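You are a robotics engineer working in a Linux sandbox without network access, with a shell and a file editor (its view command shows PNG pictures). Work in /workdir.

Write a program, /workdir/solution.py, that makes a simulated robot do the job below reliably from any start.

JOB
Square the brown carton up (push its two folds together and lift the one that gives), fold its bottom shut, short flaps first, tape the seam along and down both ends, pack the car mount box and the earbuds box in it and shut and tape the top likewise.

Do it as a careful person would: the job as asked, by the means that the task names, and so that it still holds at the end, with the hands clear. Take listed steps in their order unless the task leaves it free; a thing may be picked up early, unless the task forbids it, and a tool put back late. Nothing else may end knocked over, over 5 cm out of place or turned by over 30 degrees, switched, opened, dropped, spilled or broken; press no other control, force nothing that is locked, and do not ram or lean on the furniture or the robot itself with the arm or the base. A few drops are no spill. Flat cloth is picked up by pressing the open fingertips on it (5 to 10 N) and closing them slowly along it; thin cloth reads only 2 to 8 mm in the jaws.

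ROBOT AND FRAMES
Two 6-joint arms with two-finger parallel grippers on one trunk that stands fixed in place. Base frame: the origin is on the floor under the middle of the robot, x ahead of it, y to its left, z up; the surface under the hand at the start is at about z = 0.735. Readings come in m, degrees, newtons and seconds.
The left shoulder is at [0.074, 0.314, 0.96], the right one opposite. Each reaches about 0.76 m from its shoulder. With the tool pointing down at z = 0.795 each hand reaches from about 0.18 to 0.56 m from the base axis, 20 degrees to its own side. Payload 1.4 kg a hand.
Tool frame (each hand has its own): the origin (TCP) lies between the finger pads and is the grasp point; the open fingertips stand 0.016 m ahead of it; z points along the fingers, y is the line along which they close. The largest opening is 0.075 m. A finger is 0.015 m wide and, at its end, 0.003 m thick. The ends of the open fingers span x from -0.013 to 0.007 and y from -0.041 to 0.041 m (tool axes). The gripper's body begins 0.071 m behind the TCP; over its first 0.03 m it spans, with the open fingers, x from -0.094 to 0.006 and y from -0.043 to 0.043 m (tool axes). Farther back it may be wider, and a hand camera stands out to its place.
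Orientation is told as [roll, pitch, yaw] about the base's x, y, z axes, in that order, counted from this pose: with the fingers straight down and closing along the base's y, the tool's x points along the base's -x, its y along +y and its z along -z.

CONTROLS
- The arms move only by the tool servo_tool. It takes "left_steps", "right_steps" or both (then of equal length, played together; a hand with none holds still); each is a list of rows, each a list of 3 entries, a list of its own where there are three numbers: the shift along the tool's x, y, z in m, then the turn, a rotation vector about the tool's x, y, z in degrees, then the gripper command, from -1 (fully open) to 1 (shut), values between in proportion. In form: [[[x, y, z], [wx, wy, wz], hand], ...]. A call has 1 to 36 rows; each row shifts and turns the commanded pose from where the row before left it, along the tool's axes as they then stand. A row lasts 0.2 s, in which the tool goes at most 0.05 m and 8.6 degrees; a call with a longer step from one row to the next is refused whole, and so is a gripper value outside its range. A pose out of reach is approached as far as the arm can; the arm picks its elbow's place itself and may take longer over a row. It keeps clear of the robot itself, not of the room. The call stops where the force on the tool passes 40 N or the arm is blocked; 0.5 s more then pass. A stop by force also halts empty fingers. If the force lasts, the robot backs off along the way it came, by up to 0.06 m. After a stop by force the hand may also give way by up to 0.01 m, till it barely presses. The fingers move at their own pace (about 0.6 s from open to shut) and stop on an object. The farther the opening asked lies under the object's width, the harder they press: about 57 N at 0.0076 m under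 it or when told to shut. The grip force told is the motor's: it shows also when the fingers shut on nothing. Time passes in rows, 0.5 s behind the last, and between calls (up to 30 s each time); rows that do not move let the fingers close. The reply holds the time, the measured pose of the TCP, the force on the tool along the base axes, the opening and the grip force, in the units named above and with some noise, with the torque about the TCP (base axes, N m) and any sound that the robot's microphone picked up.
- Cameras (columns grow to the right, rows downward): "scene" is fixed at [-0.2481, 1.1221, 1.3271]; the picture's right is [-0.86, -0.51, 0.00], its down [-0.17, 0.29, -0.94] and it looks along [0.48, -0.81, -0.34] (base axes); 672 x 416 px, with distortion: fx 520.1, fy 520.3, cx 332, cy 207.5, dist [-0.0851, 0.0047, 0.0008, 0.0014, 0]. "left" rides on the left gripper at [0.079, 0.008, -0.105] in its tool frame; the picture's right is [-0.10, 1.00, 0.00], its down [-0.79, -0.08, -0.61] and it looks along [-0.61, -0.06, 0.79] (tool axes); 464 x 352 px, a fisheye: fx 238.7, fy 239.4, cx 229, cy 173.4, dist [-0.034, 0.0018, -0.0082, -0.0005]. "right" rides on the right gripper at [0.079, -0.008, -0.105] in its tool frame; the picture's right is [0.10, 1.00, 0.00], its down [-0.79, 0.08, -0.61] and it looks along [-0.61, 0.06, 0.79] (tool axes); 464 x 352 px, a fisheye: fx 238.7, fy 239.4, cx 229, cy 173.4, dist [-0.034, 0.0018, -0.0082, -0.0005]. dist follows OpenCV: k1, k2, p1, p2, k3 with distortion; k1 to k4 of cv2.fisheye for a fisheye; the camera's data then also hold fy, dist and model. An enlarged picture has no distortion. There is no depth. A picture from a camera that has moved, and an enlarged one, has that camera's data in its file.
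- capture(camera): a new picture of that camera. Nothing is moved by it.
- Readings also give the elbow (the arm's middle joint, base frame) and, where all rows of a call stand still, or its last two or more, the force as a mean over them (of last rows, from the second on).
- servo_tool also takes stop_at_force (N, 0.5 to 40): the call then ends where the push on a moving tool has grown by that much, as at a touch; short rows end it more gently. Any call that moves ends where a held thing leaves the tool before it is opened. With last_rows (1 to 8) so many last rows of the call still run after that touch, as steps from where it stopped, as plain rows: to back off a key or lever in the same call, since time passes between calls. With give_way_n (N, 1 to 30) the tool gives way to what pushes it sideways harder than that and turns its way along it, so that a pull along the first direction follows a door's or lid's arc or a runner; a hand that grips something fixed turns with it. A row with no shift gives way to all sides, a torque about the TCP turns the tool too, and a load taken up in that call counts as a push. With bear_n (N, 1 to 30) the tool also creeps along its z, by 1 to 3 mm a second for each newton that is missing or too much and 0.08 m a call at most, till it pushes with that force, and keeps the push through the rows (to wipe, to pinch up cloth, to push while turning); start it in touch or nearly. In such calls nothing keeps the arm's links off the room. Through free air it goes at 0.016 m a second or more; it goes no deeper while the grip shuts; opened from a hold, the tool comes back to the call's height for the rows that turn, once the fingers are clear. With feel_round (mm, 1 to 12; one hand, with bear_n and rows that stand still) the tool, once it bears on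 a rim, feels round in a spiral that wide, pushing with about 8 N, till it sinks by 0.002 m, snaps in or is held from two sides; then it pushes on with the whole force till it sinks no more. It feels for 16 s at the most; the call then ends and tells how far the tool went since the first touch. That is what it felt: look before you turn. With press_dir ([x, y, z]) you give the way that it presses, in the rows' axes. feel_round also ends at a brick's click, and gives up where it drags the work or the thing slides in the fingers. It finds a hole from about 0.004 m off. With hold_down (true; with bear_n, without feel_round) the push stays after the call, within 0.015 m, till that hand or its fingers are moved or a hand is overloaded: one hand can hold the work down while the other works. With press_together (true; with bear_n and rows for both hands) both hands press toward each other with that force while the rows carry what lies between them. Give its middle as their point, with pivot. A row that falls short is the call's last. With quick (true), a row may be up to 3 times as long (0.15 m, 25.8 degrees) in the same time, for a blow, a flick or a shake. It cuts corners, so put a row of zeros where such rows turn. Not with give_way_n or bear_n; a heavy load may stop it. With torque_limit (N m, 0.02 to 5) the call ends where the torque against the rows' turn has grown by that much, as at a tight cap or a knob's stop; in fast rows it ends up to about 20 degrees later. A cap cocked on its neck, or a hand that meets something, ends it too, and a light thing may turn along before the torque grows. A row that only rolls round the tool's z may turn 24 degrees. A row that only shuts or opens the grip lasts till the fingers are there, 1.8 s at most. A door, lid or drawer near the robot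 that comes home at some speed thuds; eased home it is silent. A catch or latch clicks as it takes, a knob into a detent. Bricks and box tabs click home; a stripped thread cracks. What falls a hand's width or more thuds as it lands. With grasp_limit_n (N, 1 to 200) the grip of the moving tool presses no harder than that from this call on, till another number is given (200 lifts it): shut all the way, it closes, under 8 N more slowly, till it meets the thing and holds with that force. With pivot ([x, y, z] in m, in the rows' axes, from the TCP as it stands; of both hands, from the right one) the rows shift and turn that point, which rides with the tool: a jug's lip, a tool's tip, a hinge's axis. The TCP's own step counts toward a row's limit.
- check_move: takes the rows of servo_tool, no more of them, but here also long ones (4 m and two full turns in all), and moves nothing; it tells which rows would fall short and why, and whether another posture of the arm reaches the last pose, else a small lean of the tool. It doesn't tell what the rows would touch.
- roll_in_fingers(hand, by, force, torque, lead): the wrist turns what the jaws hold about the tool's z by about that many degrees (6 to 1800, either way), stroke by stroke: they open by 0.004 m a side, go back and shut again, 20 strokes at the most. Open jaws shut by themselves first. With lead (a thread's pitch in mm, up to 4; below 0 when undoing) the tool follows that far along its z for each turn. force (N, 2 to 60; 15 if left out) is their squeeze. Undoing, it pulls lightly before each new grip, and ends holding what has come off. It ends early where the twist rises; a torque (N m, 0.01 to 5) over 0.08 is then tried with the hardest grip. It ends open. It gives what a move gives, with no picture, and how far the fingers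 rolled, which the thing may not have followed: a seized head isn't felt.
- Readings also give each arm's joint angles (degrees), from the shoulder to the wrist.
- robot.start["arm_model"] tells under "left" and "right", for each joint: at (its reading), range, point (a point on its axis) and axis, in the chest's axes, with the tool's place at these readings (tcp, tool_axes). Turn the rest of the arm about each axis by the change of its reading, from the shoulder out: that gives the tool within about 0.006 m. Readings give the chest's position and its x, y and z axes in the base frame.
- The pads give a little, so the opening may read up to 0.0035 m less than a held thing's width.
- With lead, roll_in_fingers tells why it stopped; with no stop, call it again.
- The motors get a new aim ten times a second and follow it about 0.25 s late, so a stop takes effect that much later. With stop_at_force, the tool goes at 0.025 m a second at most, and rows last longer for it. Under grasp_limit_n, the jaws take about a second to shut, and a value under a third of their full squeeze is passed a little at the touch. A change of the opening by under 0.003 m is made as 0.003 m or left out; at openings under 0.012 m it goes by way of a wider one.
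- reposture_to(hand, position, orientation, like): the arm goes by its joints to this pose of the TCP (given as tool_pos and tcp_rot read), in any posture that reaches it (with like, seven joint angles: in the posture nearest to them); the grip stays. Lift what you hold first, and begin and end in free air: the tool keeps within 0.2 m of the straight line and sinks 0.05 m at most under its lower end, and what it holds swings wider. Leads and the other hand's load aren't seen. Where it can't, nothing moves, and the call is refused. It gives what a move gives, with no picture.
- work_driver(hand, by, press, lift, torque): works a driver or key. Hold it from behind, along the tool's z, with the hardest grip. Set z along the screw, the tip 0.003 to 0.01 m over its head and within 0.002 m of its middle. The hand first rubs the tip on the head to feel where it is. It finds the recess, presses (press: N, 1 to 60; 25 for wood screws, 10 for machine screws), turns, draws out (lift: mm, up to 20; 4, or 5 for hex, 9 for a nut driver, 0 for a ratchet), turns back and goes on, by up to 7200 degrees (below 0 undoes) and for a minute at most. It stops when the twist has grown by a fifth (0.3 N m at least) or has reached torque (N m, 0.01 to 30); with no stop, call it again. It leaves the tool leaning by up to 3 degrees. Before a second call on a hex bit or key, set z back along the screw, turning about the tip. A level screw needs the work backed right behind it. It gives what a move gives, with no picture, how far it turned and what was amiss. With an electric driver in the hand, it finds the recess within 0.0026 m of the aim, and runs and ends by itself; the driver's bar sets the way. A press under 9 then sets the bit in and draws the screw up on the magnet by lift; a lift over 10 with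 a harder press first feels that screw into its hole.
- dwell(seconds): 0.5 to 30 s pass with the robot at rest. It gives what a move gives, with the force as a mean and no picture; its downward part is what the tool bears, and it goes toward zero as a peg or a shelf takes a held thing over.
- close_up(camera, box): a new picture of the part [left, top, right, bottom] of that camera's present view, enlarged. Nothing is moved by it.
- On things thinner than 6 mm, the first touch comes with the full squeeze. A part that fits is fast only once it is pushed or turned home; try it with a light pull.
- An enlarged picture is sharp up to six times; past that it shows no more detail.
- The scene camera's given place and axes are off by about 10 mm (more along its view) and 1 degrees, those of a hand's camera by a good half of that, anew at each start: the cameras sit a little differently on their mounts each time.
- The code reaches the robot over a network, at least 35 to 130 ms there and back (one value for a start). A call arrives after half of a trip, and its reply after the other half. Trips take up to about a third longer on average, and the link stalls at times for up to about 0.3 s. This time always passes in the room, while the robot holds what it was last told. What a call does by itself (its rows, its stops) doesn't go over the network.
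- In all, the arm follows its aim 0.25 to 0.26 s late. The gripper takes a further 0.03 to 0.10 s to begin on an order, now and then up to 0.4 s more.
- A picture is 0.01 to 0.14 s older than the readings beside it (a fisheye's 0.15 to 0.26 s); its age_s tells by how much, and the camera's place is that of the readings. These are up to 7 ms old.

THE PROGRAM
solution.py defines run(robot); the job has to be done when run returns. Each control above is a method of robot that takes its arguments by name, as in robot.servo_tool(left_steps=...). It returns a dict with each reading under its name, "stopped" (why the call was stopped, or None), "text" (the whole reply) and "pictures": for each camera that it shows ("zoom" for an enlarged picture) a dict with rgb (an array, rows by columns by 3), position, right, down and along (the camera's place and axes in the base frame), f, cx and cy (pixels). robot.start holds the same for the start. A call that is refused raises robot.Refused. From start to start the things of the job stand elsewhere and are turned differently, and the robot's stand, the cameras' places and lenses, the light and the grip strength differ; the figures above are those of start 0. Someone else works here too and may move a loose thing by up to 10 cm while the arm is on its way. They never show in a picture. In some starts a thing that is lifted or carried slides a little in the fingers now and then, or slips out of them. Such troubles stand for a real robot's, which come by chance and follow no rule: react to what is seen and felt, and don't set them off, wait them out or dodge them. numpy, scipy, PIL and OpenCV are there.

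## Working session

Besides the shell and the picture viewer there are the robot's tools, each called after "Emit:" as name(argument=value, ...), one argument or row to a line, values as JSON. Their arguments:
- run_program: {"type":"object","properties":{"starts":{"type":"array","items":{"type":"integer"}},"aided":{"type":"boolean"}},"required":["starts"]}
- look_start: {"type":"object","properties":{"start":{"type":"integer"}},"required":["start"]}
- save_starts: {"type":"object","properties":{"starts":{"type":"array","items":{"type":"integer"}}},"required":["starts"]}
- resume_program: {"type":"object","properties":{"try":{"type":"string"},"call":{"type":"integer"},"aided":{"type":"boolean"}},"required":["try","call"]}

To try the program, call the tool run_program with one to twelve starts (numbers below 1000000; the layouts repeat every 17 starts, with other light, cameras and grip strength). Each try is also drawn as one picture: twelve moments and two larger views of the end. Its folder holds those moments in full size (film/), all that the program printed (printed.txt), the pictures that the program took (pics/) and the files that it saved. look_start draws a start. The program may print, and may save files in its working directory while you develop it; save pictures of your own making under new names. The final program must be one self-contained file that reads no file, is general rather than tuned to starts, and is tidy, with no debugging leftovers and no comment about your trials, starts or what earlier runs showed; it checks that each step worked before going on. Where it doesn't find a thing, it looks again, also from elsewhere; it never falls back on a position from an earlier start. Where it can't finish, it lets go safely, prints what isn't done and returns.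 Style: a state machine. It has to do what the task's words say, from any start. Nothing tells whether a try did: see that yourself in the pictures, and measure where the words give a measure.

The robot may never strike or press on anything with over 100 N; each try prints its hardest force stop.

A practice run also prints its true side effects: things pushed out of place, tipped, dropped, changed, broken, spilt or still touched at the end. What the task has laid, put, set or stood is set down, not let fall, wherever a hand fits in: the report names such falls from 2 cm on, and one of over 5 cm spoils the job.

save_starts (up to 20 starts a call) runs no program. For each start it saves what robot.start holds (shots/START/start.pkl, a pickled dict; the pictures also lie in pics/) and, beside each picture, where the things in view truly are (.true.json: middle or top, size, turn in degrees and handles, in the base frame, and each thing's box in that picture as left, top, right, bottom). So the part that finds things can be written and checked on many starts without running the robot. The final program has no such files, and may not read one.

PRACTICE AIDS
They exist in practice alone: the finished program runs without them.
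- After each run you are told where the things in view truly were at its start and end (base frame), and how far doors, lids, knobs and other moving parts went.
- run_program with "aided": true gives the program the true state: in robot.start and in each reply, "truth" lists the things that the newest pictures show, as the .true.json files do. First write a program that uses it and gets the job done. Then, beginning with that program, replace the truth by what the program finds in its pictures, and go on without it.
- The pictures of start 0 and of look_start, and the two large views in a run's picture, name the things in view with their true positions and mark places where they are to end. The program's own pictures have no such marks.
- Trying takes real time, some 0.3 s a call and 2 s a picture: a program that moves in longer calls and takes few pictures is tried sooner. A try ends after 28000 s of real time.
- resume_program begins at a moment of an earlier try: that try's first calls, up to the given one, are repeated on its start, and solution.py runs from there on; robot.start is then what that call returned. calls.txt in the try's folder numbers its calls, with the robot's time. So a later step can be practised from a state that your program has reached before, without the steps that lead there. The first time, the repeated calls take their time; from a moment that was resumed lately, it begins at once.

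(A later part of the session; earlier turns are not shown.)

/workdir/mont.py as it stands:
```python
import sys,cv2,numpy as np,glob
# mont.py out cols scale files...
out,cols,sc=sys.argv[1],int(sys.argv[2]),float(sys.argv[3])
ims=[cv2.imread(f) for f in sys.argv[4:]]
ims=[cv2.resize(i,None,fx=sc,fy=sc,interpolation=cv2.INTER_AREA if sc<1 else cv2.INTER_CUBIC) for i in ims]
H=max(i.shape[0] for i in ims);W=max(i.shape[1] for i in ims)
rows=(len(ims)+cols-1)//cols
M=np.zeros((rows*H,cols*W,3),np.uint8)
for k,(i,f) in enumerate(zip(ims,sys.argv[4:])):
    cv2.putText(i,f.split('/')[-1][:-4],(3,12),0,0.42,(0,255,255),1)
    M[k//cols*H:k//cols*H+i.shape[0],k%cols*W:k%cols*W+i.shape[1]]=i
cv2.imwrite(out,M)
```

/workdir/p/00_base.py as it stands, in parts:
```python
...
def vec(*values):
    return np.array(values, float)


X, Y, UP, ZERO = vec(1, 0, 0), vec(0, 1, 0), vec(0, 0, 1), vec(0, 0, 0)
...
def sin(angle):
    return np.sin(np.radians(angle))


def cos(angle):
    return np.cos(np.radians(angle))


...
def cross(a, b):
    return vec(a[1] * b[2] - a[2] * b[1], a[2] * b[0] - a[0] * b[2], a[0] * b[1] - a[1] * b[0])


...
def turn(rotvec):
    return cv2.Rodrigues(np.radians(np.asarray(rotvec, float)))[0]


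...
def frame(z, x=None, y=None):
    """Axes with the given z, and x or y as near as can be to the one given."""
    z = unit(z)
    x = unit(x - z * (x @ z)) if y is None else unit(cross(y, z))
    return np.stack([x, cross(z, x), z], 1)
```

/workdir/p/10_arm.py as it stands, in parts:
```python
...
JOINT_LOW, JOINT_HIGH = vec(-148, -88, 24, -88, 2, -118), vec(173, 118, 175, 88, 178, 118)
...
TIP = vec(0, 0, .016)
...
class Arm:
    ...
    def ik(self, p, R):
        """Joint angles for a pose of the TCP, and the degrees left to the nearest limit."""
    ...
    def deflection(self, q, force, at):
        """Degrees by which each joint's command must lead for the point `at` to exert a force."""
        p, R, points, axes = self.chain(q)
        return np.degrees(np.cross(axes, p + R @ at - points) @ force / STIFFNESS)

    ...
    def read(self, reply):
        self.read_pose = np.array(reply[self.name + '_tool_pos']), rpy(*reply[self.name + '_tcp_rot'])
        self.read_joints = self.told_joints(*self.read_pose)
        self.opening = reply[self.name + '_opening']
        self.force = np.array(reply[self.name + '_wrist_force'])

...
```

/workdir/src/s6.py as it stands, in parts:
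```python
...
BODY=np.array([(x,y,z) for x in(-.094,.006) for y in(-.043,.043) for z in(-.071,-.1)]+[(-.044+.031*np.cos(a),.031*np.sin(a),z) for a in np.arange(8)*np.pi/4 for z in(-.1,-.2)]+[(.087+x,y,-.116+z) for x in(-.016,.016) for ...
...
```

```bash
cd /workdir; ls runs; ls runs/044_start0 runs/044_start0/pics | head -40; for r in 038 040 041 042 043; do echo "== $r"; cut -c1-230 runs/${r}_start0/printed.txt | head -50; done
```

```text
002_start13
003_start0
004_start15
004_start16
005_start0
006_start0
007_start0
008_start0
009_start0
010_start0
011_start0
012_start0
013_start0
014_start0
015_start0
016_start0
017_start0
018_start0
019_start0
020_start0
021_start0
022_start0
023_start0
024_start0
025_start0
026_start0
027_start0
028_start0
029_start0
030_start0
031_start0
032_start0
033_start0
034_start0
035_start0
036_start1
036_start2
036_start3
036_start4
037_start0
038_start0
039_start0
040_start0
041_start0
042_start0
043_start0
044_start0
045_start0
045_start1
045_start10
045_start3
045_start5
045_start7
046_start0
047_start0
048_start0
runs/044_start0:
calls.txt
film
film.png
pics
printed.txt
solution.py
state.txt

runs/044_start0/pics:
277_zoom.json
277_zoom.png
289_right.json
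289_right.png
== 038
carton t=300 c [ 0.437 -0.11   0.867] x [ 0.04 -1.   -0.  ] top [ 0.  0. -1.] wall 88 {'kb': 90, 'kt': 1, 'fb': 90, 'ft': 1, 'rb': 96}
hover t=303.1 l tip [ 0.431 -0.038  0.919] rpy [ 13. -31. -94.] err [ -4.  22. -42.] F [-5.2  8.4  6.9] o 0.0377 q [ 40.  30.  81.  40.  74. -46.]
hover t=303.1 r tip [ 0.461 -0.432  1.002] rpy [ 91. -47. -88.] err [-5.  2. 14.] F [-1.  -2.4 -0.9] o 0.0218 q [-38.   4. 149. -64.  50.  44.]
settled t=304.0 l tip [ 0.43  -0.044  0.92 ] rpy [ 13. -31. -95.] err [ -5.  16. -40.] F [-3.2  7.3  2.8] o 0.0377 q [ 41.  30.  81.  39.  74. -46.]
settled t=304.0 r tip [ 0.464 -0.436  0.991] rpy [ 90. -46. -89.] err [-2. -2.  3.] F [-2.1 -2.2 -2.2] o 0.0218 q [-38.   7. 149. -67.  51.  44.]
[ 0.142  2.867 -0.383 -1.985  0.135  0.941] [ 0.565 -2.42  -0.51  -2.384 -1.464  0.206]
held t=306.2 l tip [ 0.434 -0.039  0.907] rpy [ 17. -33. -95.] err [ -1.  21. -13.] F [-1.3  7.7 29.3] o 0.0371 q [ 40.  27.  89.  30.  75. -45.]
carton t=306 c [ 0.452 -0.152  0.867] x [ 0.06 -1.   -0.  ] top [ 0.  0. -1.] wall 88 {'kb': 90, 'kt': 2, 'fb': 90, 'rb': 96}
 307.5 aim [-25. -45.] -45 F 0 0 got [-22. -46.  -3.] rot err [1. 0. 1.] true [-25. -39.  -5.] I [-2.  1.  2.] F [ 2.1 -3.2 -3.1] carton [-0.  0. -0.]
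HEARD 308.6 rip
 308.6 aim [-12. -45.] -45 F 3 0 got [-12. -40.  -3.] rot err [0. 1. 1.] true [-19. -34.  -3.] I [-2. -2.  4.] F [-6.3 -7.2  1.5] carton [-0.  0.  0.]
wall 309.5 aim [-12. -45.] -45 F 5 0 got [-11. -44.  -1.] rot err [1. 1. 1.] true [-18. -38.  -1.] I [-0. -3.  4.] F [-6.9 -1.3 -1.8] carton [-0.  0.  0.]
HEARD 310.6 rip
 310.6 aim [-11. -33.] -45 F 5 2 got [-11. -25.   9.] rot err [-1.  0.  0.] true [-19. -19.   9.] I [ 0. -8. -2.] F [-8.8 -6.7  2.6] carton [-0.  0.  0.]
HEARD 311.6 rip
 311.6 aim [-11. -21.] -45 F 5 2 got [-10. -15.   3.] rot err [-1.  0.  1.] true [-18.  -9.   4.] I [  0. -11.  -3.] F [-6.2 -5.9  2.8] carton [-0.  0.  0.]
 312.7 aim [-10.  -9.] -45 F 5 2 got [-10.  -8.   0.] rot err [-1.  0.  1.] true [-18.  -2.   1.] I [  0. -12.  -4.] F [-4.1 -5.8  1. ] carton [-0.  0.  1.]
corner 313.7 aim [-6.  0.] -42 F 2.5 2 got [-10.  -6.   5.] rot err [-1. -0. -1.] true [-17.   2.   4.] I [ 2. -8. -6.] F [-4.  -7.1  0.7] carton [-0.  0.  1.]
HEARD 314.7 rip
corner 314.7 aim [-6.  5.] -39 F 2.5 2 got [ 1. 12.  2.] rot err [-1.  1. -0.] true [-6. 19.  2.] I [ -2. -12.  -7.] F [-1.9 -5.5  0.6] carton [-0.  0.  1.]
 316.6 aim [10. 12.] -20 F 2 0 got [28. 11. -5.] rot err [-0.  3.  2.] true [22. 24. -0.] I [-13. -12.  -4.] F [ 0.8 -3.5 -1.1] carton [-1.  0.  1.]
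top 318.0 aim [15. 11.] -10 F 3 -4 got [31.  9. -8.] rot err [2. 3. 3.] true [26. 23. -2.] I [-23.   0.   1.] F [-1.6 -3.9  1.1] carton [-1.  0.  0.]
HEARD 319.3 rip
 319.3 aim [25.  9.] 0 F 3 -6 got [37.  6. -0.] rot err [1. 4. 4.] true [36. 24.  7.] I [-30.   0.   1.] F [-0.4  0.  -0.4] carton [-1.  0.  0.]
 320.3 aim [40.  6.] 0 F 3 -6 got [41.  6.  1.] rot err [1. 3. 3.] true [39. 24.  7.] I [-30.   0.   0.] F [-1.6  3.8  0.4] carton [-1.  0.  0.]
HEARD 321.5 rip
 321.5 aim [60.  6.] 0 F 3 -6 got [61.  6.  1.] rot err [1. 3. 3.] true [61. 23.  7.] I [-30.   0.  -1.] F [-1.3  1.8  0.6] carton [-1.  0.  0.]
carton t=328 c [ 0.452 -0.154  0.867] x [ 0.07 -1.   -0.  ] top [-0.  0. -1.] wall 88 {'kb': 90, 'kt': 1, 'fb': 90, 'lb': 98, 'rb': 96}
HEARD 330.1 rip
 330.1 aim [100.   6.] 15 F 3 -6 got [111.   6.  10.] rot err [-1.  3.  4.] true [114.  23.  12.] I [-30.   0.  -7.] F [-2.   0.1 -1.5] carton [0. 0. 0.]
HEARD 331.6 rip
 331.6 aim [140.   6.] 30 F 3 -6 got [162.   9.   9.] rot err [-2.  3.  7.] true [167.  21.   3.] I [-30.   0. -12.] F [-4.1 -0.3 -2.2] carton [0. 0. 0.]
HEARD 333.1 rip
 333.1 aim [180.   9.] 45 F 3 -6 got [198.  11.   5.] rot err [-3.  4.  6.] true [201.  18.  -7.] I [-30.   0. -16.] F [-4.8  3.2 -4.1] carton [0. 0. 0.]
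 334.4 aim [205.  11.] 55 F 3 -6 got [215.  11.  -3.] rot err [-2.  5.  4.] true [217.  16. -17.] I [-30.   0. -14.] F [-3.5  5.1 -1.2] carton [ 0.  0. -1.]
== 040
carton t=300 c [ 0.437 -0.11   0.867] x [ 0.04 -1.   -0.  ] top [ 0.  0. -1.] wall 88 {'kb': 90, 'kt': 1, 'fb': 90, 'ft': 1, 'rb': 96}
-0.08 -0.05 -45 1 dq [-0.1 -0.9  0.8  8.4  0.3 -4.4] F [ 2.1 -0.1 -5.4] o 0.0218 true-meas [-6. -4.  4.]
-0.08 -0.05 -45 -1 dq [-0.6 -2.   1.8  7.6 -1.  -5. ] F [-1.9  0.2 -6. ] o 0.0218 true-meas [-5. -5.  5.]
   mid [-0.3 -1.4  1.3  8.  -0.4 -4.7] band [0.2 0.5 0.5 0.4 0.7 0.3] model [-0.   1.5  1.2  4.7  0.  -2.8] [-42.  13. 144. -67.  46.  45.]
-0.06 0.04 -45 1 dq [ 0.5  0.3 -0.3  9.   0.9 -4.4] F [ 3.5 -1.6 -4.1] o 0.0218 true-meas [-7. -4.  6.]
-0.06 0.04 -45 -1 dq [ 0.1 -1.1  1.2  7.6 -0.4 -4.6] F [-3.6  3.  -4.7] o 0.0218 true-meas [-4. -6.  4.]
   mid [ 0.3 -0.4  0.5  8.3  0.3 -4.5] band [0.2 0.7 0.7 0.7 0.7 0.1] model [-0.   1.5  1.6  5.  -0.  -2.8] [-39.  -6. 137. -42.  49.  45.]
-0.02 0.08 -20 1 dq [ 2.   1.9 -0.4  8.4  2.5 -1.8] F [ 3.4 -1.2 -1.3] o 0.0218 true-meas [-1. -2. 12.]
-0.02 0.08 -20 -1 dq [ 1.4  0.9  1.5  6.7  1.2 -2.3] F [-3.1 -0.4 -6.2] o 0.0218 true-meas [ 1. -5. 11.]
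   mid [ 1.7  1.4  0.6  7.5  1.8 -2.1] band [0.3 0.5 0.9 0.9 0.7 0.2] model [-0.   1.5  2.   7.6 -0.  -1.1] [-16. -26. 126. -10.  72.  20.]
0.03 0.08 0 1 dq [ 1.3  2.6 -0.5  7.7  1.2  0.4] F [ 2.1  1.4 -0.6] o 0.0218 true-meas [ 2.  3. 14.]
0.03 0.08 0 -1 dq [ 0.8  1.5  1.5  5.8  0.1 -0.5] F [-2.2 -1.7 -5. ] o 0.0218 true-meas [ 5.  2. 14.]
   mid [ 1.1  2.   0.5  6.8  0.6 -0. ] band [0.2 0.5 1.  1.  0.5 0.4] model [-0.   1.6  2.1  8.  -0.   0.3] [ 17. -26. 121.  -4. 104.   0.]
0.1 0.08 10 1 dq [ 1.   3.1 -1.   7.1  1.1  2.2] F [ 3.4  3.5 -1.4] o 0.0218 true-meas [-1. 11. 13.]
0.1 0.08 10 -1 dq [ 0.6  1.5  1.3  5.1 -0.1  1. ] F [-1.6 -3.  -5.3] o 0.0218 true-meas [-0. 10. 13.]
   mid [0.8 2.3 0.2 6.1 0.5 1.6] band [0.2 0.8 1.1 1.  0.6 0.6] model [-0.   1.6  1.9  6.4 -0.   1.1] [ 40. -15. 113.  -8. 128. -10.]
0.16 0.08 35 1 dq [ 0.8  3.4 -0.8  5.6  1.   4.3] F [ 0.8  3.  -3.1] o 0.0218 true-meas [-11.  13.   5.]
0.16 0.08 35 -1 dq [ 0.1  1.5  0.4  4.6 -0.1  3.5] F [-3.1 -4.9 -6.8] o 0.0218 true-meas [-9. 11.  7.]
   mid [ 0.5  2.4 -0.2  5.1  0.4  3.9] band [0.4 0.9 0.6 0.5 0.5 0.4] model [-0.   1.7  1.5  3.4 -0.   2.7] [ 59.  11.  94. -15. 146. -35.]
0.22 0.08 55 1 dq [ 0.6  3.7 -1.7  6.8  0.5  6.6] F [ 1.9  6.4 -2.6] o 0.0218 true-meas [-15.  11.  -1.]
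0.22 0.08 55 -1 dq [ 0.2  1.4 -0.   4.7 -0.2  5.2] F [-1.9 -4.7 -5.4] o 0.0218 true-meas [-16.   8.   1.]
   mid [ 0.4  2.5 -0.8  5.8  0.1  5.9] band [0.2 1.2 0.8 1.1 0.4 0.7] model [-0.   2.   1.3  1.7  0.   3.7] [ 67.  37.  68. -15. 154. -55.]
!! reach right [0.43  0.056 0.98 ] [-90. -20.  92.] [ 71.  75.  14.   1. 158. -70.] -12.6
TEXT 346.0 ['right hand out of reach, approached as far as the arm can: row 2 (row 2: the arm is stretched; short by 0.008 m and 1.0 degrees)']
0.28 0.06 70 1 dq [1.7 0.3 6.6 4.2 1.1 8.7] F [-1.2 -5.2 -3.7] o 0.0218 true-meas [-15.   6.  -4.]
0.28 0.06 70 -1 dq [ 1.8 -2.4 10.3  1.2  1.4  7.9] F [-1.9 -7.2 -2.9] o 0.0218 true-meas [-16.   5.  -3.]
   mid [ 1.8 -1.   8.4  2.7  1.2  8.3] band [0.1 1.4 1.8 1.5 0.2 0.4] model [-0.   2.2  1.1  0.8 -0.   4.1] [ 71.  75.  14.   1. 158. -70.]
!! reach right [0.43  0.058 0.96 ] [-90. -20.  92.] [ 71.  72.  25.  -7. 158. -70.] -1.1
0.29 -0.02 70 1 dq [2.5 1.9 4.6 5.2 2.2 9.4] F [ 3.4 13.4 -6.9] o 0.0218 true-meas [-17.   5.  -6.]
0.29 -0.02 70 -1 dq [ 2.1 -1.1  7.   4.1  1.7  9.1] F [ -2.4 -10.3  -2.5] o 0.0218 true-meas [-16.   5.  -4.]
   mid [2.3 0.4 5.8 4.6 2.  9.3] band [0.2 1.5 1.2 0.6 0.3 0.2] model [-0.   2.3  1.2  0.8 -0.   4.1] [ 71.  77.  29. -16. 159. -70.]
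0.29 -0.04 45 1 dq [2.5 3.4 1.9 6.3 2.4 8.2] F [ 2.1  6.4 -4.7] o 0.0218 true-meas [-10.   7.  -4.]
0.29 -0.04 45 -1 dq [2.2 0.5 3.1 5.4 1.7 7.3] F [-1.7 -6.9 -3.2] o 0.0218 true-meas [-10.   7.  -3.]
   mid [2.4 1.9 2.5 5.9 2.  7.7] band [0.2 1.4 0.6 0.4 0.4 0.5] model [-0.   2.2  1.3  1.9  0.   3.3] [ 69.  50.  68. -27. 156. -45.]
== 041
carton t=300 c [ 0.437 -0.11   0.867] x [ 0.04 -1.   -0.  ] top [ 0.  0. -1.] wall 88 {'kb': 90, 'kt': 1, 'fb': 90, 'ft': 1, 'rb': 96}
pre t=305.2 l tip [0.447 0.499 1.052] rpy [  9. -33.  -5.] err [-3. -1.  2.] F [-0.6 -0.3 -1.4] o 0.0748 q [-28.  14.  73.  60.  81. -28.]
post t=306.1 l tip [0.448 0.504 1.05 ] rpy [  0. -39.   1.] err [-2.  4. -0.] F [4.7 3.  2.6] o 0.0748 q [-33.  13.  76.  56.  70. -26.]
pre t=306.1 r tip [ 0.439 -0.449  1.063] rpy [ 57. -74. -61.] err [ 0. -0.  1.] F [-1.4  1.1 -4.5] o 0.0218 q [-36. -18. 137. -18.  57.   8.]
post t=307.0 r tip [ 0.445 -0.453  1.073] rpy [ 66. -76. -70.] err [ 7. -3. 10.] F [ 0.7  1.3 -2.6] o 0.0218 q [-36. -17. 137. -23.  57.   9.]
   mid [-0.1  1.2  1.   3.2  0.  -1.7] band [0.3 0.5 0.5 0.8 0.8 0.4] model [-0.   1.5  1.2  4.7  0.  -2.8] [-42.  13. 144. -67.  46.  45.]
   mid [-0.1  0.9  0.8  4.1 -0.  -2.1] band [0.3 0.7 0.7 0.8 0.8 0.3] model [-0.   1.5  1.6  5.  -0.  -2.8] [-39.  -6. 137. -42.  49.  45.]
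   mid [ 0.   1.4  1.4  5.   0.1 -0.6] band [0.3 0.5 0.7 0.5 0.7 0.4] model [-0.   1.5  2.   7.6 -0.  -1.1] [-16. -26. 126. -10.  72.  20.]
   mid [-0.4  1.   1.6  5.1 -0.6  0.5] band [0.3 0.5 0.8 0.6 0.5 0.5] model [-0.   1.6  2.1  8.  -0.   0.3] [ 17. -26. 121.  -4. 104.   0.]
   mid [0.  1.  1.2 4.2 0.  1.3] band [0.2 0.6 0.9 0.8 0.3 0.4] model [-0.   1.6  1.9  6.4 -0.   1.1] [ 40. -15. 113.  -8. 128. -10.]
   mid [0.  1.1 1.4 1.5 0.2 1.9] band [0.3 0.8 0.6 0.5 0.5 0.5] model [-0.   1.7  1.5  3.4 -0.   2.7] [ 59.  11.  94. -15. 146. -35.]
   mid [-0.   1.3  1.   0.9  0.3  3.2] band [0.2 1.2 0.9 0.9 0.5 0.6] model [-0.   2.   1.3  1.7  0.   3.7] [ 67.  37.  68. -15. 154. -55.]
   mid [-0.1  1.7  0.5  0.9  0.2  3.1] band [0.2 1.4 0.7 0.2 0.4 0.2] model [-0.   2.1  1.3  1.5 -0.   3.7] [ 69.  48.  59. -17. 156. -55.]
== 042
carton t=308 c [ 0.444 -0.148  0.867] x [ 0.08 -1.   -0.  ] top [ 0.  0. -1.] wall 88 {'kb': 90, 'kt': 1, 'fb': 90, 'ft': 1, 'rb': 96}
hover t=309.4 l tip [ 0.436 -0.096  0.952] rpy [ 18. -36. -97.] err [-4.  2.  2.] F [-0.8  1.2  0. ] o 0.0377 q [ 45.  32.  73.  37.  76. -41.]
hover t=309.4 r tip [ 0.484 -0.462  0.988] rpy [ 90. -44. -85.] err [-2. -2. -1.] F [-1.2  0.1 -1.5] o 0.0218 q [-40.  15. 140. -65.  45.  46.]
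held t=311.2 l tip [ 0.432 -0.09   0.924] rpy [ 16. -35. -95.] err [-8.  8.  3.] F [-0.6  1.9 22.4] o 0.0377 q [ 44.  33.  78.  33.  76. -40.]
carton t=311 c [ 0.448 -0.148  0.867] x [ 0.08 -1.   -0.  ] top [ 0.  0. -1.] wall 88 {'kb': 90, 'kt': 4, 'fb': 90, 'ft': -2, 'rb': 96}
 312.4 aim [-22. -45.] -45 F 0 0 got [-20. -42.  -3.] rot err [-0.  1.  1.] true [-23. -33.  -2.] I [-1. -2.  2.] F [-1.9 -5.8  2.3] carton [0. 0. 0.]
HEARD 313.4 rip
wall 313.4 aim [-12. -45.] -45 F 4 0 got [-11. -43.  -3.] rot err [-0.  1. -0.] true [-18. -36.  -1.] I [-2. -3.  4.] F [-7.8 -6.5  2.2] carton [-0.  0.  0.]
HEARD 314.7 rip
 314.7 aim [-11. -25.] -45 F 4 2 got [-12. -18.   6.] rot err [-1.  0. -0.] true [-17. -10.   7.] I [ 0. -8.  0.] F [-4.9 -7.4  0.7] carton [-0.  0.  0.]
 315.7 aim [-12.  -9.] -45 F 4 2 got [-11.  -7.   4.] rot err [-1.  0.  0.] true [-16.   1.   7.] I [ 0. -9. -2.] F [-3.7 -6.5 -0.2] carton [0. 0. 1.]
HEARD 316.8 rip
corner 316.8 aim [-9.  0.] -42 F 2.5 2 got [-5.  8.  4.] rot err [-2.  0.  1.] true [-11.  16.   5.] I [ -2. -14.  -4.] F [-3.7 -6.1 -0.7] carton [0. 0. 1.]
corner 317.6 aim [-9.  5.] -39 F 2.5 2 got [ 6. 14. -2.] rot err [-2.  1.  3.] true [ 1. 22.  2.] I [ -9. -19.  -3.] F [-1.8 -3.4  2.7] carton [-0.  0.  0.]
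 319.3 aim [ 9. 14.] -20 F 2 0 got [31. 11. -7.] rot err [-2.  2.  3.] true [26. 24.  0.] I [-13. -17.   1.] F [-0.9 -5.6  0.5] carton [-0.  0.  0.]
HEARD 320.6 rip
top 320.6 aim [14. 11.] -10 F 3 -4 got [ 34.   9. -12.] rot err [2. 4. 5.] true [30. 24. -3.] I [-25.   0.   8.] F [-1.8 -0.3  2.5] carton [-0.  0.  0.]
 321.9 aim [40.  9.] 0 F 3 -6 got [44.  5. -5.] rot err [2. 4. 4.] true [42. 23.  4.] I [-28.   0.  11.] F [-1.4  1.9 -1.2] carton [-0.  0.  0.]
HEARD 323.1 rip
 323.1 aim [60.  5.] 0 F 3 -6 got [60.  5.  3.] rot err [1. 3. 4.] true [59. 24. 12.] I [-28.   0.   9.] F [-1.3  3.4 -0.4] carton [-0.  0.  1.]
HEARD 331.9 rip
 331.9 aim [120.   5.] 20 F 3 -5 got [126.   7.  11.] rot err [-1.  4.  5.] true [132.  21.  14.] I [-30.   0.   3.] F [-1.2 -1.4 -1.9] carton [ 0.  0. -1.]
HEARD 333.6 rip
 333.6 aim [180.   7.] 45 F 3 -5 got [182.  10.  12.] rot err [-2.  4.  5.] true [187.  18.   2.] I [-30.   0.  -5.] F [-3.1  1.7 -1. ] carton [ 0.  0. -1.]
HEARD 334.8 rip
 334.8 aim [210.  10.] 58 F 3 -5 got [208.  11.   8.] rot err [-2.  4.  4.] true [212.  15.  -7.] I [-29.   0.  -9.] F [-3.7  0.9 -1. ] carton [ 0.  0. -1.]
far 335.8 aim [222.   9.] 62 F 2 -3 got [211.  12.  -1.] rot err [-1.  3.  3.] true [214.  15. -16.] I [-23.  -2.  -9.] F [-0.9 -1.   0.7] carton [ 0.  0. -2.]
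far 336.9 aim [228.   9.] 62 F 2 -3 got [219.  12.  -2.] rot err [-1.  2.  2.] true [222.  14. -18.] I [-17.  -2.  -8.] F [-5.3 -0.8 -2.1] carton [ 0.  0. -2.]
far 337.9 aim [234.   9.] 62 F 2 -3 got [228.  12.  -3.] rot err [-1.  2.  1.] true [231.  15. -20.] I [-14.  -2.  -6.] F [-6.7 -0.2 -2.1] carton [ 0.  0. -2.]
far 338.9 aim [240.   9.] 62 F 2 -3 got [248.  -4.  -2.] rot err [-0.  2.  4.] true [252.  -1. -17.] I [-19.   8.  -5.] F [-3.4 -2.6 -1.1] carton [ 0.  0. -2.]
down 340.5 aim [248. -12.] 66 F -1 -3 got [248. -30. -12.] rot err [ 1. -1.  2.] true [252. -30. -29.] I [ 0. 11.  2.] F [-5.2 -2.7 -2.3] carton [ 0.  0. -2.]
down 341.3 aim [248. -23.] 66 F -1 -3 got [247. -29.  -5.] rot err [ 1. -1.  1.] true [252. -30. -25.] I [ 0. 15.  5.] F [-0.3 -3.8 -0.3] carton [ 0.  0. -2.]
down 342.1 aim [247. -34.] 66 F -1 -3 got [246. -36.  -1.] rot err [ 0. -2.  2.] true [252. -36. -22.] I [ 0. 16.  5.] F [-0.5 -1.5 -1.8] carton [ 0.  0. -2.]
down 343.1 aim [246. -45.] 66 F -1 -3 got [245. -44.   0.] rot err [ 0. -2.  2.] true [250. -44. -21.] I [ 0. 15.  5.] F [ 0.2 -1.8 -0.2] carton [-1.  0. -2.]
down 344.2 aim [245. -56.] 66 F -1 -3 got [244. -57.   0.] rot err [ 1. -2.  2.] true [250. -57. -19.] I [ 0. 16.  5.] F [ 3.8 -2.9  0.2] carton [-1.  0. -3.]
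== 043
carton t=344 c [ 0.446 -0.15   0.867] x [ 0.1 -1.  -0. ] top [ 0.  0. -1.] wall 88 {'kb': 90, 'kt': 1, 'fb': 90, 'rb': 96}
!! reach left [0.55 0.2  1.  ] [-10. -45. -70.] [ -0.  59.  14. 101.  44. -72.] -25.6
in 349.1 aim [232. -45.] 66 F -1 0 got [227. -24.   3.] rot err [-0. -1.  0.] true [232. -24. -18.] I [3. 3. 3.] F [ 5.5 -6.2  2.2] carton [-18.  -0.  -2.]
in 350.0 aim [226. -30.] 66 F -1 0 got [224. -23.   1.] rot err [-0. -1. -0.] true [229. -23. -20.] I [ 4. -1.  2.] F [ 6.  -4.9  1. ] carton [-22.   0.  -2.]
in 351.1 aim [220. -15.] 66 F -1 0 got [220. -11.  -0.] rot err [-0. -1. -0.] true [226. -11. -21.] I [ 4. -3.  2.] F [ 5.7 -7.7  2.1] carton [-25.   0.  -3.]
in 352.4 aim [214. -30.] 66 F -1 0 got [214. -32.  -1.] rot err [-0. -1. -1.] true [220. -32. -23.] I [ 4. -2.  3.] F [ 1.1 -1.   0.1] carton [-32.  -0.  -4.]
in 353.4 aim [208. -45.] 66 F -1 0 got [205. -45.   0.] rot err [ 0. -1. -1.] true [210. -44. -20.] I [ 6. -2.  3.] F [-0.2 -2.8 -1.2] carton [-41.  -0.  -4.]
HEARD 356.1 snap
off 356.1 aim [270. -30.] 60 F 0 0 got [275. -34.   1.] rot err [ 0. -1.  0.] true [278. -33. -15.] I [ 2. -0.  3.] F [-6.8 -4.1 -2.3] carton [-41.  -0.  -4.]
```

```bash
cd /workdir; ls runs/043_start0/pics runs/042_start0/pics runs/044_start0/film; python3 mont.py v/a.png 2 0.8 runs/044_start0/pics/277_zoom.png runs/044_start0/pics/289_right.png $(ls runs/042_start0/pics/*zoom.png | tail -1) $(ls runs/043_start0/pics/*zoom.png | tail -1)
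```

```text
runs/042_start0/pics:
260_scene.json
260_scene.png
261_zoom.json
261_zoom.png

runs/043_start0/pics:
262_zoom.json
262_zoom.png
264_left.json
264_left.png
265_zoom.json
265_zoom.png
272_left.json
272_left.png
273_zoom.json
273_zoom.png
275_left.json
275_left.png
276_zoom.json
276_zoom.png

runs/044_start0/film:
00_344s.png
01_366s.png
02_366s.png
03_386s.png
04_386s.png
05_409s.png
06_409s.png
07_437s.png
08_437s.png
09_460s.png
10_460s.png
11_466s.png
```

View /workdir/v/a.png

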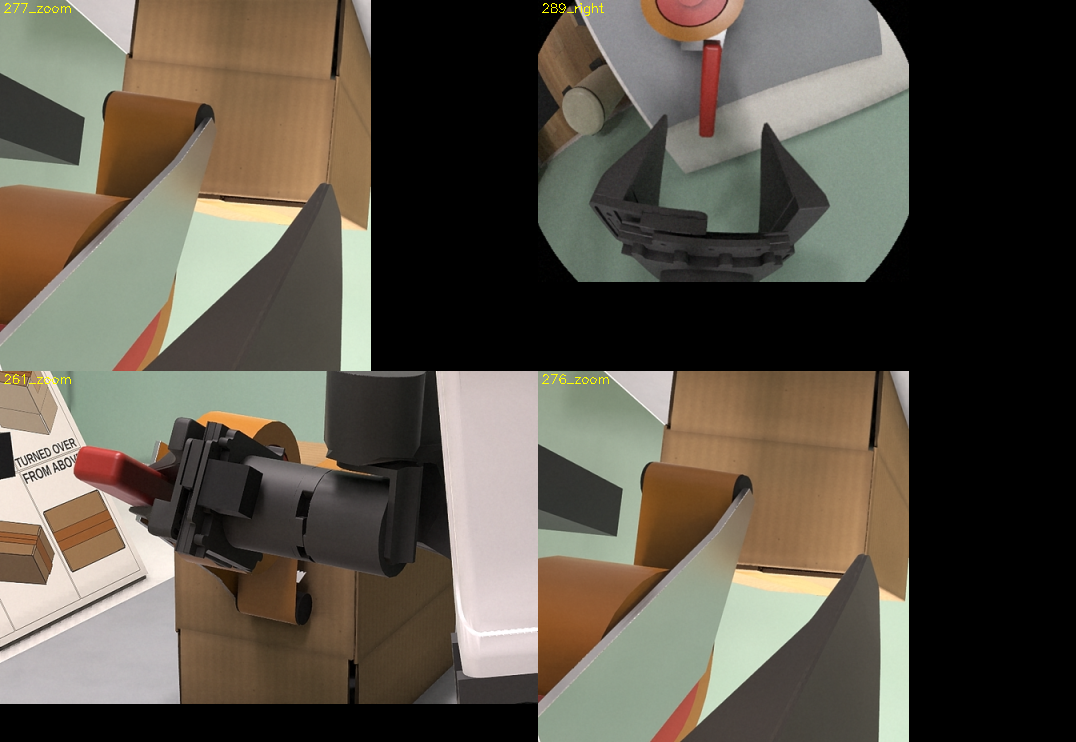

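```bash
cd /workdir; awk '/^def lean|^def run/{f=1} f' runs/046_start0/solution.py | tail -40; cut -c1-230 runs/046_start0/printed.txt; cat runs/046_start0/calls.txt | tail -5; cut -c1-200 runs/048_start0/printed.txt | head -20
```

```text
def lean(u,sg,be,pit=0):
    return turn(u*-pit)@frame(-sg*u*sin(be)-UP*cos(be),x=sg*u)
def run(robot):
    b=Body(robot); restore(b); L,Rt=b.arms
    for a in b.arms: b.anchor(a)
    c,R,_=st(b,'s0'); u=unit(level(-R[:,0]))
    def P(a,ang,r=.055,d=.005,be=25,M=0):
        n=u*a.side; m=n*cos(ang)+UP*sin(ang)
        return Goal(c+n*.112+UP*.047+r*(-n*sin(ang)+UP*cos(ang))+d*m,lean(u,a.side,be,10),SHUT,-m*M/r)
    b.move({a:P(a,40,d=.04,be=35) for a in b.arms},by_joints=True)
    for hold in (0,10,20,30,60):
        b.move({a:[P(a,x,be=be,M=.35) for x,be in ((60,30),(85,25),(110,20),(130,15))] for a in b.arms},.06); st(b,'pushed'); show(b,'')
        for k in range(0,hold,30): b.wait(min(hold,30))
        st(b,'held %d'%hold)
        b.move({a:[P(a,x,be=be,d=d) for x,be,d in ((110,20,.01),(85,25,.02),(60,30,.03))] for a in b.arms},.1); c,R,_=st(b,'rel'); u=unit(level(-R[:,0]))
    b.wait(30); cap(b); st(b,'later')
s0 t=132 c [0.429 0.025 0.867] x [-0.01 -1.   -0.  ] top [-0.  0. -1.] wall 87 {'kb': -2, 'kt': 2, 'fb': -2, 'ft': 2, 'lb': 42, 'rb': 42}
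pushed t=138 c [0.428 0.025 0.867] x [-0.01 -1.   -0.  ] top [ 0.  0. -1.] wall 87 {'kb': -2, 'fb': -2, 'ft': 2, 'lb': 156, 'rb': 136}
 t=138.1 l tip [0.414 0.108 0.868] rpy [  6. -11. -92.] err [-16.  16. -15.] F [ 0.6 -1.5  1.6] o 0.0 q [ 31.  25.  95.  48.  83. -59.]
 t=138.1 r tip [ 0.423 -0.056  0.874] rpy [ -8. -11.  91.] err [ -6. -15.  -8.] F [0.9 2.2 2.3] o 0.0 q [ 37.  31.  85.  50.  86. -53.]
held 0 t=138 c [0.428 0.025 0.867] x [-0.01 -1.   -0.  ] top [ 0.  0. -1.] wall 87 {'kb': -2, 'fb': -2, 'ft': 2, 'lb': 156, 'rb': 136}
rel t=140 c [0.429 0.026 0.867] x [-0.01 -1.   -0.  ] top [ 0.  0. -1.] wall 87 {'kb': -1, 'kt': 1, 'fb': -2, 'ft': 2, 'lb': 81, 'rb': 70}
pushed t=142 c [0.428 0.026 0.867] x [-0.01 -1.   -0.  ] top [-0.  0. -1.] wall 88 {'kb': -1, 'kt': 1, 'fb': -2, 'ft': 2, 'lb': 158, 'rb': 139}
 t=142.4 l tip [0.413 0.109 0.867] rpy [  6. -11. -92.] err [-16.  17. -16.] F [ 1.  -2.3  2.1] o 0.0 q [ 31.  25.  95.  48.  83. -60.]
 t=142.4 r tip [ 0.421 -0.057  0.872] rpy [ -8. -11.  90.] err [ -7. -16. -11.] F [-1.   0.5  2.5] o 0.0 q [ 37.  31.  85.  51.  86. -52.]
held 10 t=153 c [0.428 0.026 0.867] x [-0.01 -1.   -0.  ] top [-0.  0. -1.] wall 88 {'kb': -1, 'kt': 1, 'fb': -1, 'ft': 2, 'lb': 158, 'rb': 139}
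rel t=155 c [0.429 0.026 0.867] x [-0.02 -1.   -0.  ] top [-0.  0. -1.] wall 87 {'kb': -1, 'kt': 1, 'fb': -1, 'ft': 1, 'lb': 98, 'rb': 98}
pushed t=157 c [0.43  0.026 0.867] x [-0.02 -1.   -0.  ] top [ 0.  0. -1.] wall 87 {'kb': -1, 'kt': 2, 'fb': 3, 'lb': 160, 'rb': 116}
 t=157.3 l tip [0.414 0.113 0.867] rpy [  6. -11. -92.] err [-16.  20. -16.] F [-2.5  0.4  0.8] o 0.0 q [ 30.  25.  95.  49.  83. -60.]
 t=157.3 r tip [ 0.42  -0.051  0.892] rpy [ -8. -14.  90.] err [ -8. -11.  10.] F [-1.2 -2.9 12.2] o 0.0 q [ 36.  29.  85.  51.  83. -52.]
held 20 t=178 c [0.43  0.028 0.867] x [-0.02 -1.   -0.  ] top [ 0.  0. -1.] wall 87 {'kb': -1, 'kt': 2, 'fb': 3, 'lb': 160, 'rb': 116}
rel t=180 c [0.43  0.028 0.867] x [-0.02 -1.   -0.  ] top [-0.  0. -1.] wall 87 {'kb': -1, 'kt': 2, 'fb': 1, 'lb': 98, 'rb': 98}
pushed t=182 c [0.43  0.028 0.867] x [-0.02 -1.   -0.  ] top [-0.  0. -1.] wall 87 {'kb': -1, 'kt': 2, 'fb': 5, 'lb': 160, 'rb': 118}
 t=182.3 l tip [0.415 0.115 0.869] rpy [  6. -11. -92.] err [-16.  20. -14.] F [-0.5  0.8  2.2] o 0.0 q [ 30.  25.  95.  49.  84. -60.]
 t=182.3 r tip [ 0.419 -0.053  0.892] rpy [ -8. -14.  90.] err [ -9. -14.   9.] F [-4.9 -5.7 10.2] o 0.0 q [ 36.  29.  85.  52.  83. -52.]
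held 30 t=213 c [0.43  0.03  0.867] x [-0.02 -1.   -0.  ] top [ 0.  0. -1.] wall 87 {'kb': -1, 'kt': 2, 'fb': 4, 'lb': 160, 'rb': 118}
rel t=215 c [0.431 0.031 0.867] x [-0.02 -1.   -0.  ] top [ 0.  0. -1.] wall 87 {'kb': -1, 'kt': 2, 'fb': 1, 'lb': 98, 'rb': 97}
pushed t=217 c [0.431 0.032 0.867] x [-0.02 -1.   -0.  ] top [ 0.  0. -1.] wall 87 {'kb': -1, 'kt': 2, 'fb': 3, 'lb': 160, 'rb': 117}
 t=217.3 l tip [0.414 0.118 0.867] rpy [  6. -11. -92.] err [-18.  20. -16.] F [-1.9 -0.9  2.2] o 0.0 q [ 30.  25.  96.  49.  83. -61.]
 t=217.3 r tip [ 0.42  -0.048  0.893] rpy [ -7. -14.  90.] err [-10. -13.  10.] F [-4.9 -4.4  9.1] o 0.0 q [ 37.  30.  83.  53.  84. -52.]
held 60 t=278 c [0.432 0.035 0.867] x [-0.02 -1.   -0.  ] top [ 0.  0. -1.] wall 87 {'kb': -1, 'kt': 2, 'fb': 3, 'lb': 160, 'rb': 117}
rel t=280 c [0.431 0.035 0.867] x [-0.02 -1.   -0.  ] top [ 0.  0. -1.] wall 87 {'kb': -1, 'kt': 2, 'fb': 1, 'lb': 98, 'rb': 98}
later t=311 c [0.431 0.035 0.867] x [-0.02 -1.   -0.  ] top [ 0.  0. -1.] wall 87 {'kb': -1, 'kt': 2, 'fb': 1, 'lb': 98, 'rb': 98}
91 247.9 s dwell
92 278.5 s dwell
93 280.3 s servo_tool
94 311.0 s dwell
95 311.1 s capture
s0 t=291 c [0.431 0.027 0.867] x [-0.02 -1.    0.  ] top [-0. -0. -1.] wall 87 {'kb': -1, 'fb': -1, 'lb': 77, 'rb': 74}
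beside t=294.0 l tip [0.322 0.038 0.981] rpy [ -0. -45. -91.] err [-3. -1.  2.] F [-0.9  1.1  0.4] o 0.0 q [ 32.   1. 107.  45.  53. -50.]
beside t=294.0 r tip [0.534 0.014 0.977] rpy [-27. -42. 108.] err [-3. -2. -2.] F [-2.9 -1.6 -0.4] o 0.0 q [ 27.  35.  66.  39.  59. -59.]
M 0.2 aim 5 5 t=295 c [0.429 0.028 0.869] x [-0.05 -1.   -0.  ] top [ 0.02 -0.   -1.  ] wall 90 {'kb': 11, 'fb': 9, 'ft': 2, 'lb': 77, 'rb': 74}
M 0.3 aim 22 19 t=296 c [0.429 0.027 0.869] x [-0.06 -1.    0.  ] top [ 0.03 -0.   -1.  ] wall 90 {'kb': 11, 'fb': 9, 'ft': 2, 'lb': 77, 'rb': 74}
M 0.4 aim 22 22 t=297 c [0.429 0.027 0.869] x [-0.07 -1.    0.  ] top [ 0.02 -0.   -1.  ] wall 90 {'kb': 11, 'fb': 9, 'ft': 2, 'lb': 77, 'rb': 74}
M 0.5 aim 24 23 t=298 c [0.426 0.025 0.867] x [-0.1 -1.   0. ] top [-0. -0. -1.] wall 90 {'kb': 11, 'fb': 10, 'ft': 4, 'lb': 77, 'rb': 74}
M 0.6 aim 25 26 t=299 c [0.426 0.026 0.867] x [-0.1 -1.  -0. ] top [-0.  0. -1.] wall 90 {'kb': 11, 'fb': 10, 'ft': 4, 'lb': 77, 'rb': 74}
M 0.7 aim 25 27 t=300 c [0.426 0.026 0.867] x [-0.1 -1.  -0. ] top [-0.  0. -1.] wall 90 {'kb': 11, 'fb': 10, 'ft': 4, 'lb': 77, 'rb': 74}
STOPPED 301.2 stopped in row 1 (right hand): the arm was blocked (hand on something outside); the commanded pose is now the measured one
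M 0.8 aim 26 27 t=301 c [0.428 0.025 0.867] x [-0.1  -0.99 -0.  ] top [-0.  0. -1.] wall 90 {'ft': 2, 'lb': 77, 'rb': 74}
STOPPED 303.4 stopped in row 5 (right hand): the arm was blocked (hand on something outside); the commanded pose is now the measured one
M 0.9 aim 11 8 t=303 c [0.429 0.025 0.867] x [-0.11 -0.99  0.  ] top [-0. -0. -1.] wall 90 {'fb': 1, 'ft': 2, 'lb': 77, 'rb': 74}
M 1.0 aim 14 10 t=305 c [0.455 0.026 0.878] x [-0.15 -0.99 -0.  ] top [-0.17  0.03 -0.99] wall 89 {'fb': 2, 'lb': 76, 'rb': 73}
M 1.1 aim 58 81 t=307 c [ 0.424 -0.061  0.869] x [-0.7  -0.71 -0.02] top [ 0.01  0.01 -1.  ] wall 88 {'fb': -6, 'lb': 76, 'rb': 113}
M 1.2 aim 90 90 t=309 c [ 0.422 -0.067  0.873] x [-0.69 -0.72 -0.05] top [ 0.04  0.04 -1.  ] wall 87 {'fb': -7, 'ft': -2, 'lb': 76, 'rb': 117}
M 1.3 aim 90 90 t=310 c [ 0.417 -0.07   0.876] x [-0.68 -0.73 -0.09] top [ 0.06  0.06 -1.  ] wall 87 {'fb': -7, 'ft': -2, 'lb': 76, 'rb': 120}
end t=309.7 l tip [0.396 0.129 0.849] rpy [ -9. -27. -83.] err [-19.  56. -74.] F [-0.1  0.1  1.2] o 0.0 q [ 19.  27.  98.  51.  62. -65.]
end t=309.7 r tip [ 0.372 -0.069  0.851] rpy [ 14. -28.  80.] err [-75. -52. -72.] F [ 4.7  4.7 13.3] o 0.0 q [ 27.  28.  96.  49.  59. -54.]
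```

```bash
cd /workdir; cat > src/s7.py <<'E'
exec(open('src/s6.py').read().split("if __name__")[0])
def lean(u,sg,be,pit=0): return turn(u*-pit)@frame(-sg*u*sin(be)-UP*cos(be),x=sg*u)
def gunR(u,psi): return frame(cross(u,UP),x=-UP*cos(psi)-u*sin(psi))
ROLL=vec(.1935,.034,0)
def M(arm,tip,R,F=ZERO,at=TIP,w=0):
    p=tip-R@at; q,m=arm.ik(p,R); B=p+BODY@R.T
    ql=q+arm.deflection(q,F,at)+arm.deflection(q,UP*w,vec(.09,0,0))
    m2=min((ql-JOINT_LOW).min(),(JOINT_HIGH-ql).min())
    return min(m,m2,np.hypot(np.maximum(B[:,0]-.15,0),np.maximum(B[:,2]-.87,0)).min()*500,(B[:,2].min()-.741)*500),q
u=Y;w=X
def fam(c,top):
    o={}
    c=vec(*c,top)
    def best(name,f,opts):
        r=[(min(f(*p),key=lambda t:t[0]),p) for p in opts]; (m,q),p=max(r,key=lambda t:t[0][0]); o[name]=(round(m),p,q.round())
    for a in (L,Rt):
        n=u*a.side
        best('short'+a.name[0],lambda pit:[M(a,c+n*.112+.055*(-n*sin(t)+UP*cos(t)),lean(u,a.side,be,pit),-(n*cos(t)+UP*sin(t))*6) for t,be in((-20,35),(45,30),(90,25),(150,12))],[(p,) for p in(0,10,20,30)])
        k=w*-a.side
        best('long'+a.name[0],lambda be,pit:[M(a,c+k*.0765+u*a.side*y+.06*(-k*sin(t)+UP*cos(t))+k*d,lean(u,a.side,be,pit*(1-t/120)),-(k*cos(t)+UP*sin(t))*F) for t,y,d,F in((0,.16,.04,0),(0,.01,.03,0),(10,0,0,10),(50,.015,0,10),(90,.045,0,10))],[(b,p) for b in(35,45) for p in(0,10,20,30)])
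    best('hold',lambda be,pit:[M(L,c+u*.05,lean(u,1,be,pit),-UP*15)],[(38,p) for p in (0,15)])
    e=c-u*.114
    best('wall',lambda psi:[M(Rt,e+u*s+UP*z,gunR(u,psi),u*F,ROLL,4.1) for s,z,F in((-.04,-.05,0),(-.012,-.05,5),(-.012,0,5))],[(p,) for p in(-55,-45,-35,-25)])
    best('top',lambda psi:[M(Rt,e+u*s+UP*.012,gunR(u,psi),-UP*6+u*3,ROLL,4.1) for s in(0,.05,.1,.15,.2)],[(p,) for p in(-25,-15,0)])
    best('cut',lambda psi:[M(Rt,e+u*s+UP*z,gunR(u,psi),u*5,ROLL,4.1) for s,z in((.22,.012),(.28,.0),(.28,.04))],[(p,) for p in(-45,-35)])
    return o
for top in(.92,.846):
  for c in itertools.product((.41,.44,.47),(-.06,-.02,.02)):
    o=fam(c,top); print(top,c,' '.join(f'{k}:{v[0]}{v[1]}' for k,v in o.items()))
for top in(.92,.846):
  for k,v in fam((.44,-.02),top).items(): print(k,v)
E
python3 src/s7.py
```

```text
0.92 (0.41, -0.06) shortl:56(30,) longl:46(45, 10) shortr:37(20,) longr:30(35, 30) hold:51(38, 15) wall:13(-25,) top:30(0,) cut:32(-35,)
0.92 (0.41, -0.02) shortl:50(30,) longl:43(35, 20) shortr:44(20,) longr:36(35, 30) hold:51(38, 15) wall:13(-25,) top:31(-15,) cut:31(-35,)
0.92 (0.41, 0.02) shortl:44(20,) longl:38(35, 30) shortr:50(30,) longr:39(35, 30) hold:50(38, 15) wall:14(-25,) top:29(-15,) cut:28(-35,)
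0.92 (0.44, -0.06) shortl:54(30,) longl:48(45, 20) shortr:36(20,) longr:30(35, 30) hold:49(38, 15) wall:18(-25,) top:34(0,) cut:34(-35,)
0.92 (0.44, -0.02) shortl:49(30,) longl:47(45, 20) shortr:43(20,) longr:35(35, 30) hold:49(38, 15) wall:18(-25,) top:34(-15,) cut:35(-35,)
0.92 (0.44, 0.02) shortl:43(20,) longl:41(35, 30) shortr:49(30,) longr:38(45, 30) hold:48(38, 15) wall:18(-25,) top:32(-15,) cut:32(-35,)
0.92 (0.47, -0.06) shortl:52(30,) longl:46(45, 20) shortr:35(20,) longr:30(35, 30) hold:45(38, 15) wall:24(-25,) top:38(0,) cut:35(-35,)
0.92 (0.47, -0.02) shortl:47(30,) longl:45(45, 20) shortr:42(20,) longr:32(35, 30) hold:46(38, 15) wall:23(-25,) top:39(-15,) cut:36(-35,)
0.92 (0.47, 0.02) shortl:42(20,) longl:38(35, 30) shortr:47(30,) longr:37(45, 30) hold:45(38, 15) wall:24(-25,) top:36(-15,) cut:35(-35,)
0.846 (0.41, -0.06) shortl:57(20,) longl:48(35, 0) shortr:37(20,) longr:30(35, 20) hold:60(38, 15) wall:3(-25,) top:21(0,) cut:13(-35,)
0.846 (0.41, -0.02) shortl:51(10,) longl:44(45, 0) shortr:44(20,) longr:36(35, 20) hold:55(38, 15) wall:3(-25,) top:24(0,) cut:15(-35,)
0.846 (0.41, 0.02) shortl:44(20,) longl:39(35, 10) shortr:51(10,) longr:42(35, 20) hold:51(38, 0) wall:2(-25,) top:24(0,) cut:17(-35,)
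0.846 (0.44, -0.06) shortl:55(20,) longl:48(35, 10) shortr:36(20,) longr:30(35, 20) hold:63(38, 15) wall:5(-25,) top:25(0,) cut:14(-35,)
0.846 (0.44, -0.02) shortl:49(20,) longl:45(35, 10) shortr:43(20,) longr:35(35, 20) hold:60(38, 15) wall:4(-25,) top:28(0,) cut:17(-35,)
0.846 (0.44, 0.02) shortl:43(20,) longl:42(35, 10) shortr:49(20,) longr:41(35, 20) hold:55(38, 15) wall:3(-25,) top:28(0,) cut:19(-35,)
0.846 (0.47, -0.06) shortl:53(20,) longl:48(45, 10) shortr:35(20,) longr:30(35, 20) hold:60(38, 15) wall:6(-25,) top:30(0,) cut:16(-35,)
0.846 (0.47, -0.02) shortl:48(20,) longl:48(35, 10) shortr:42(10,) longr:35(35, 20) hold:58(38, 15) wall:5(-25,) top:33(0,) cut:18(-35,)
0.846 (0.47, 0.02) shortl:42(10,) longl:41(35, 10) shortr:48(20,) longr:40(35, 30) hold:53(38, 15) wall:4(-25,) top:31(0,) cut:20(-35,)
shortl (49, (30,), array([ 22.,   0., 114.,  26.,  68., -69.]))
longl (47, (45, 20), array([ 17., -21., 128.,  40.,  53., -70.]))
shortr (43, (20,), array([ 14.,   5., 104.,  43.,  61., -75.]))
longr (35, (35, 30), array([  7.,  22.,  84.,  40.,  59., -83.]))
hold (49, (38, 15), array([ 30.,  18., 100.,  29.,  64., -58.]))
wall (18, (-25,), array([ -1., -20., 157., -47.,  89.,  25.]))
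top (34, (-15,), array([ 19., -26., 140., -24., 109.,  15.]))
cut (35, (-35,), array([ 53.,   9., 125., -44., 143.,  35.]))
shortl (49, (20,), array([ 21.,  11., 115.,  23.,  64., -68.]))
longl (45, (35, 10), array([ 21.,  -9., 130.,  36.,  61., -66.]))
shortr (43, (20,), array([ 14.,   9., 117.,  26.,  61., -75.]))
longr (35, (35, 20), array([  7.,  32.,  82.,  42.,  58., -83.]))
hold (60, (38, 15), array([ 30.,  24., 109.,  14.,  64., -58.]))
wall (4, (-25,), array([  6.,   2., 166., -78.,  96.,  25.]))
top (28, (0,), array([ 32., -14., 146., -42., 122.,   0.]))
cut (17, (-35,), array([ 53.,  20., 132., -62., 143.,  35.]))
```

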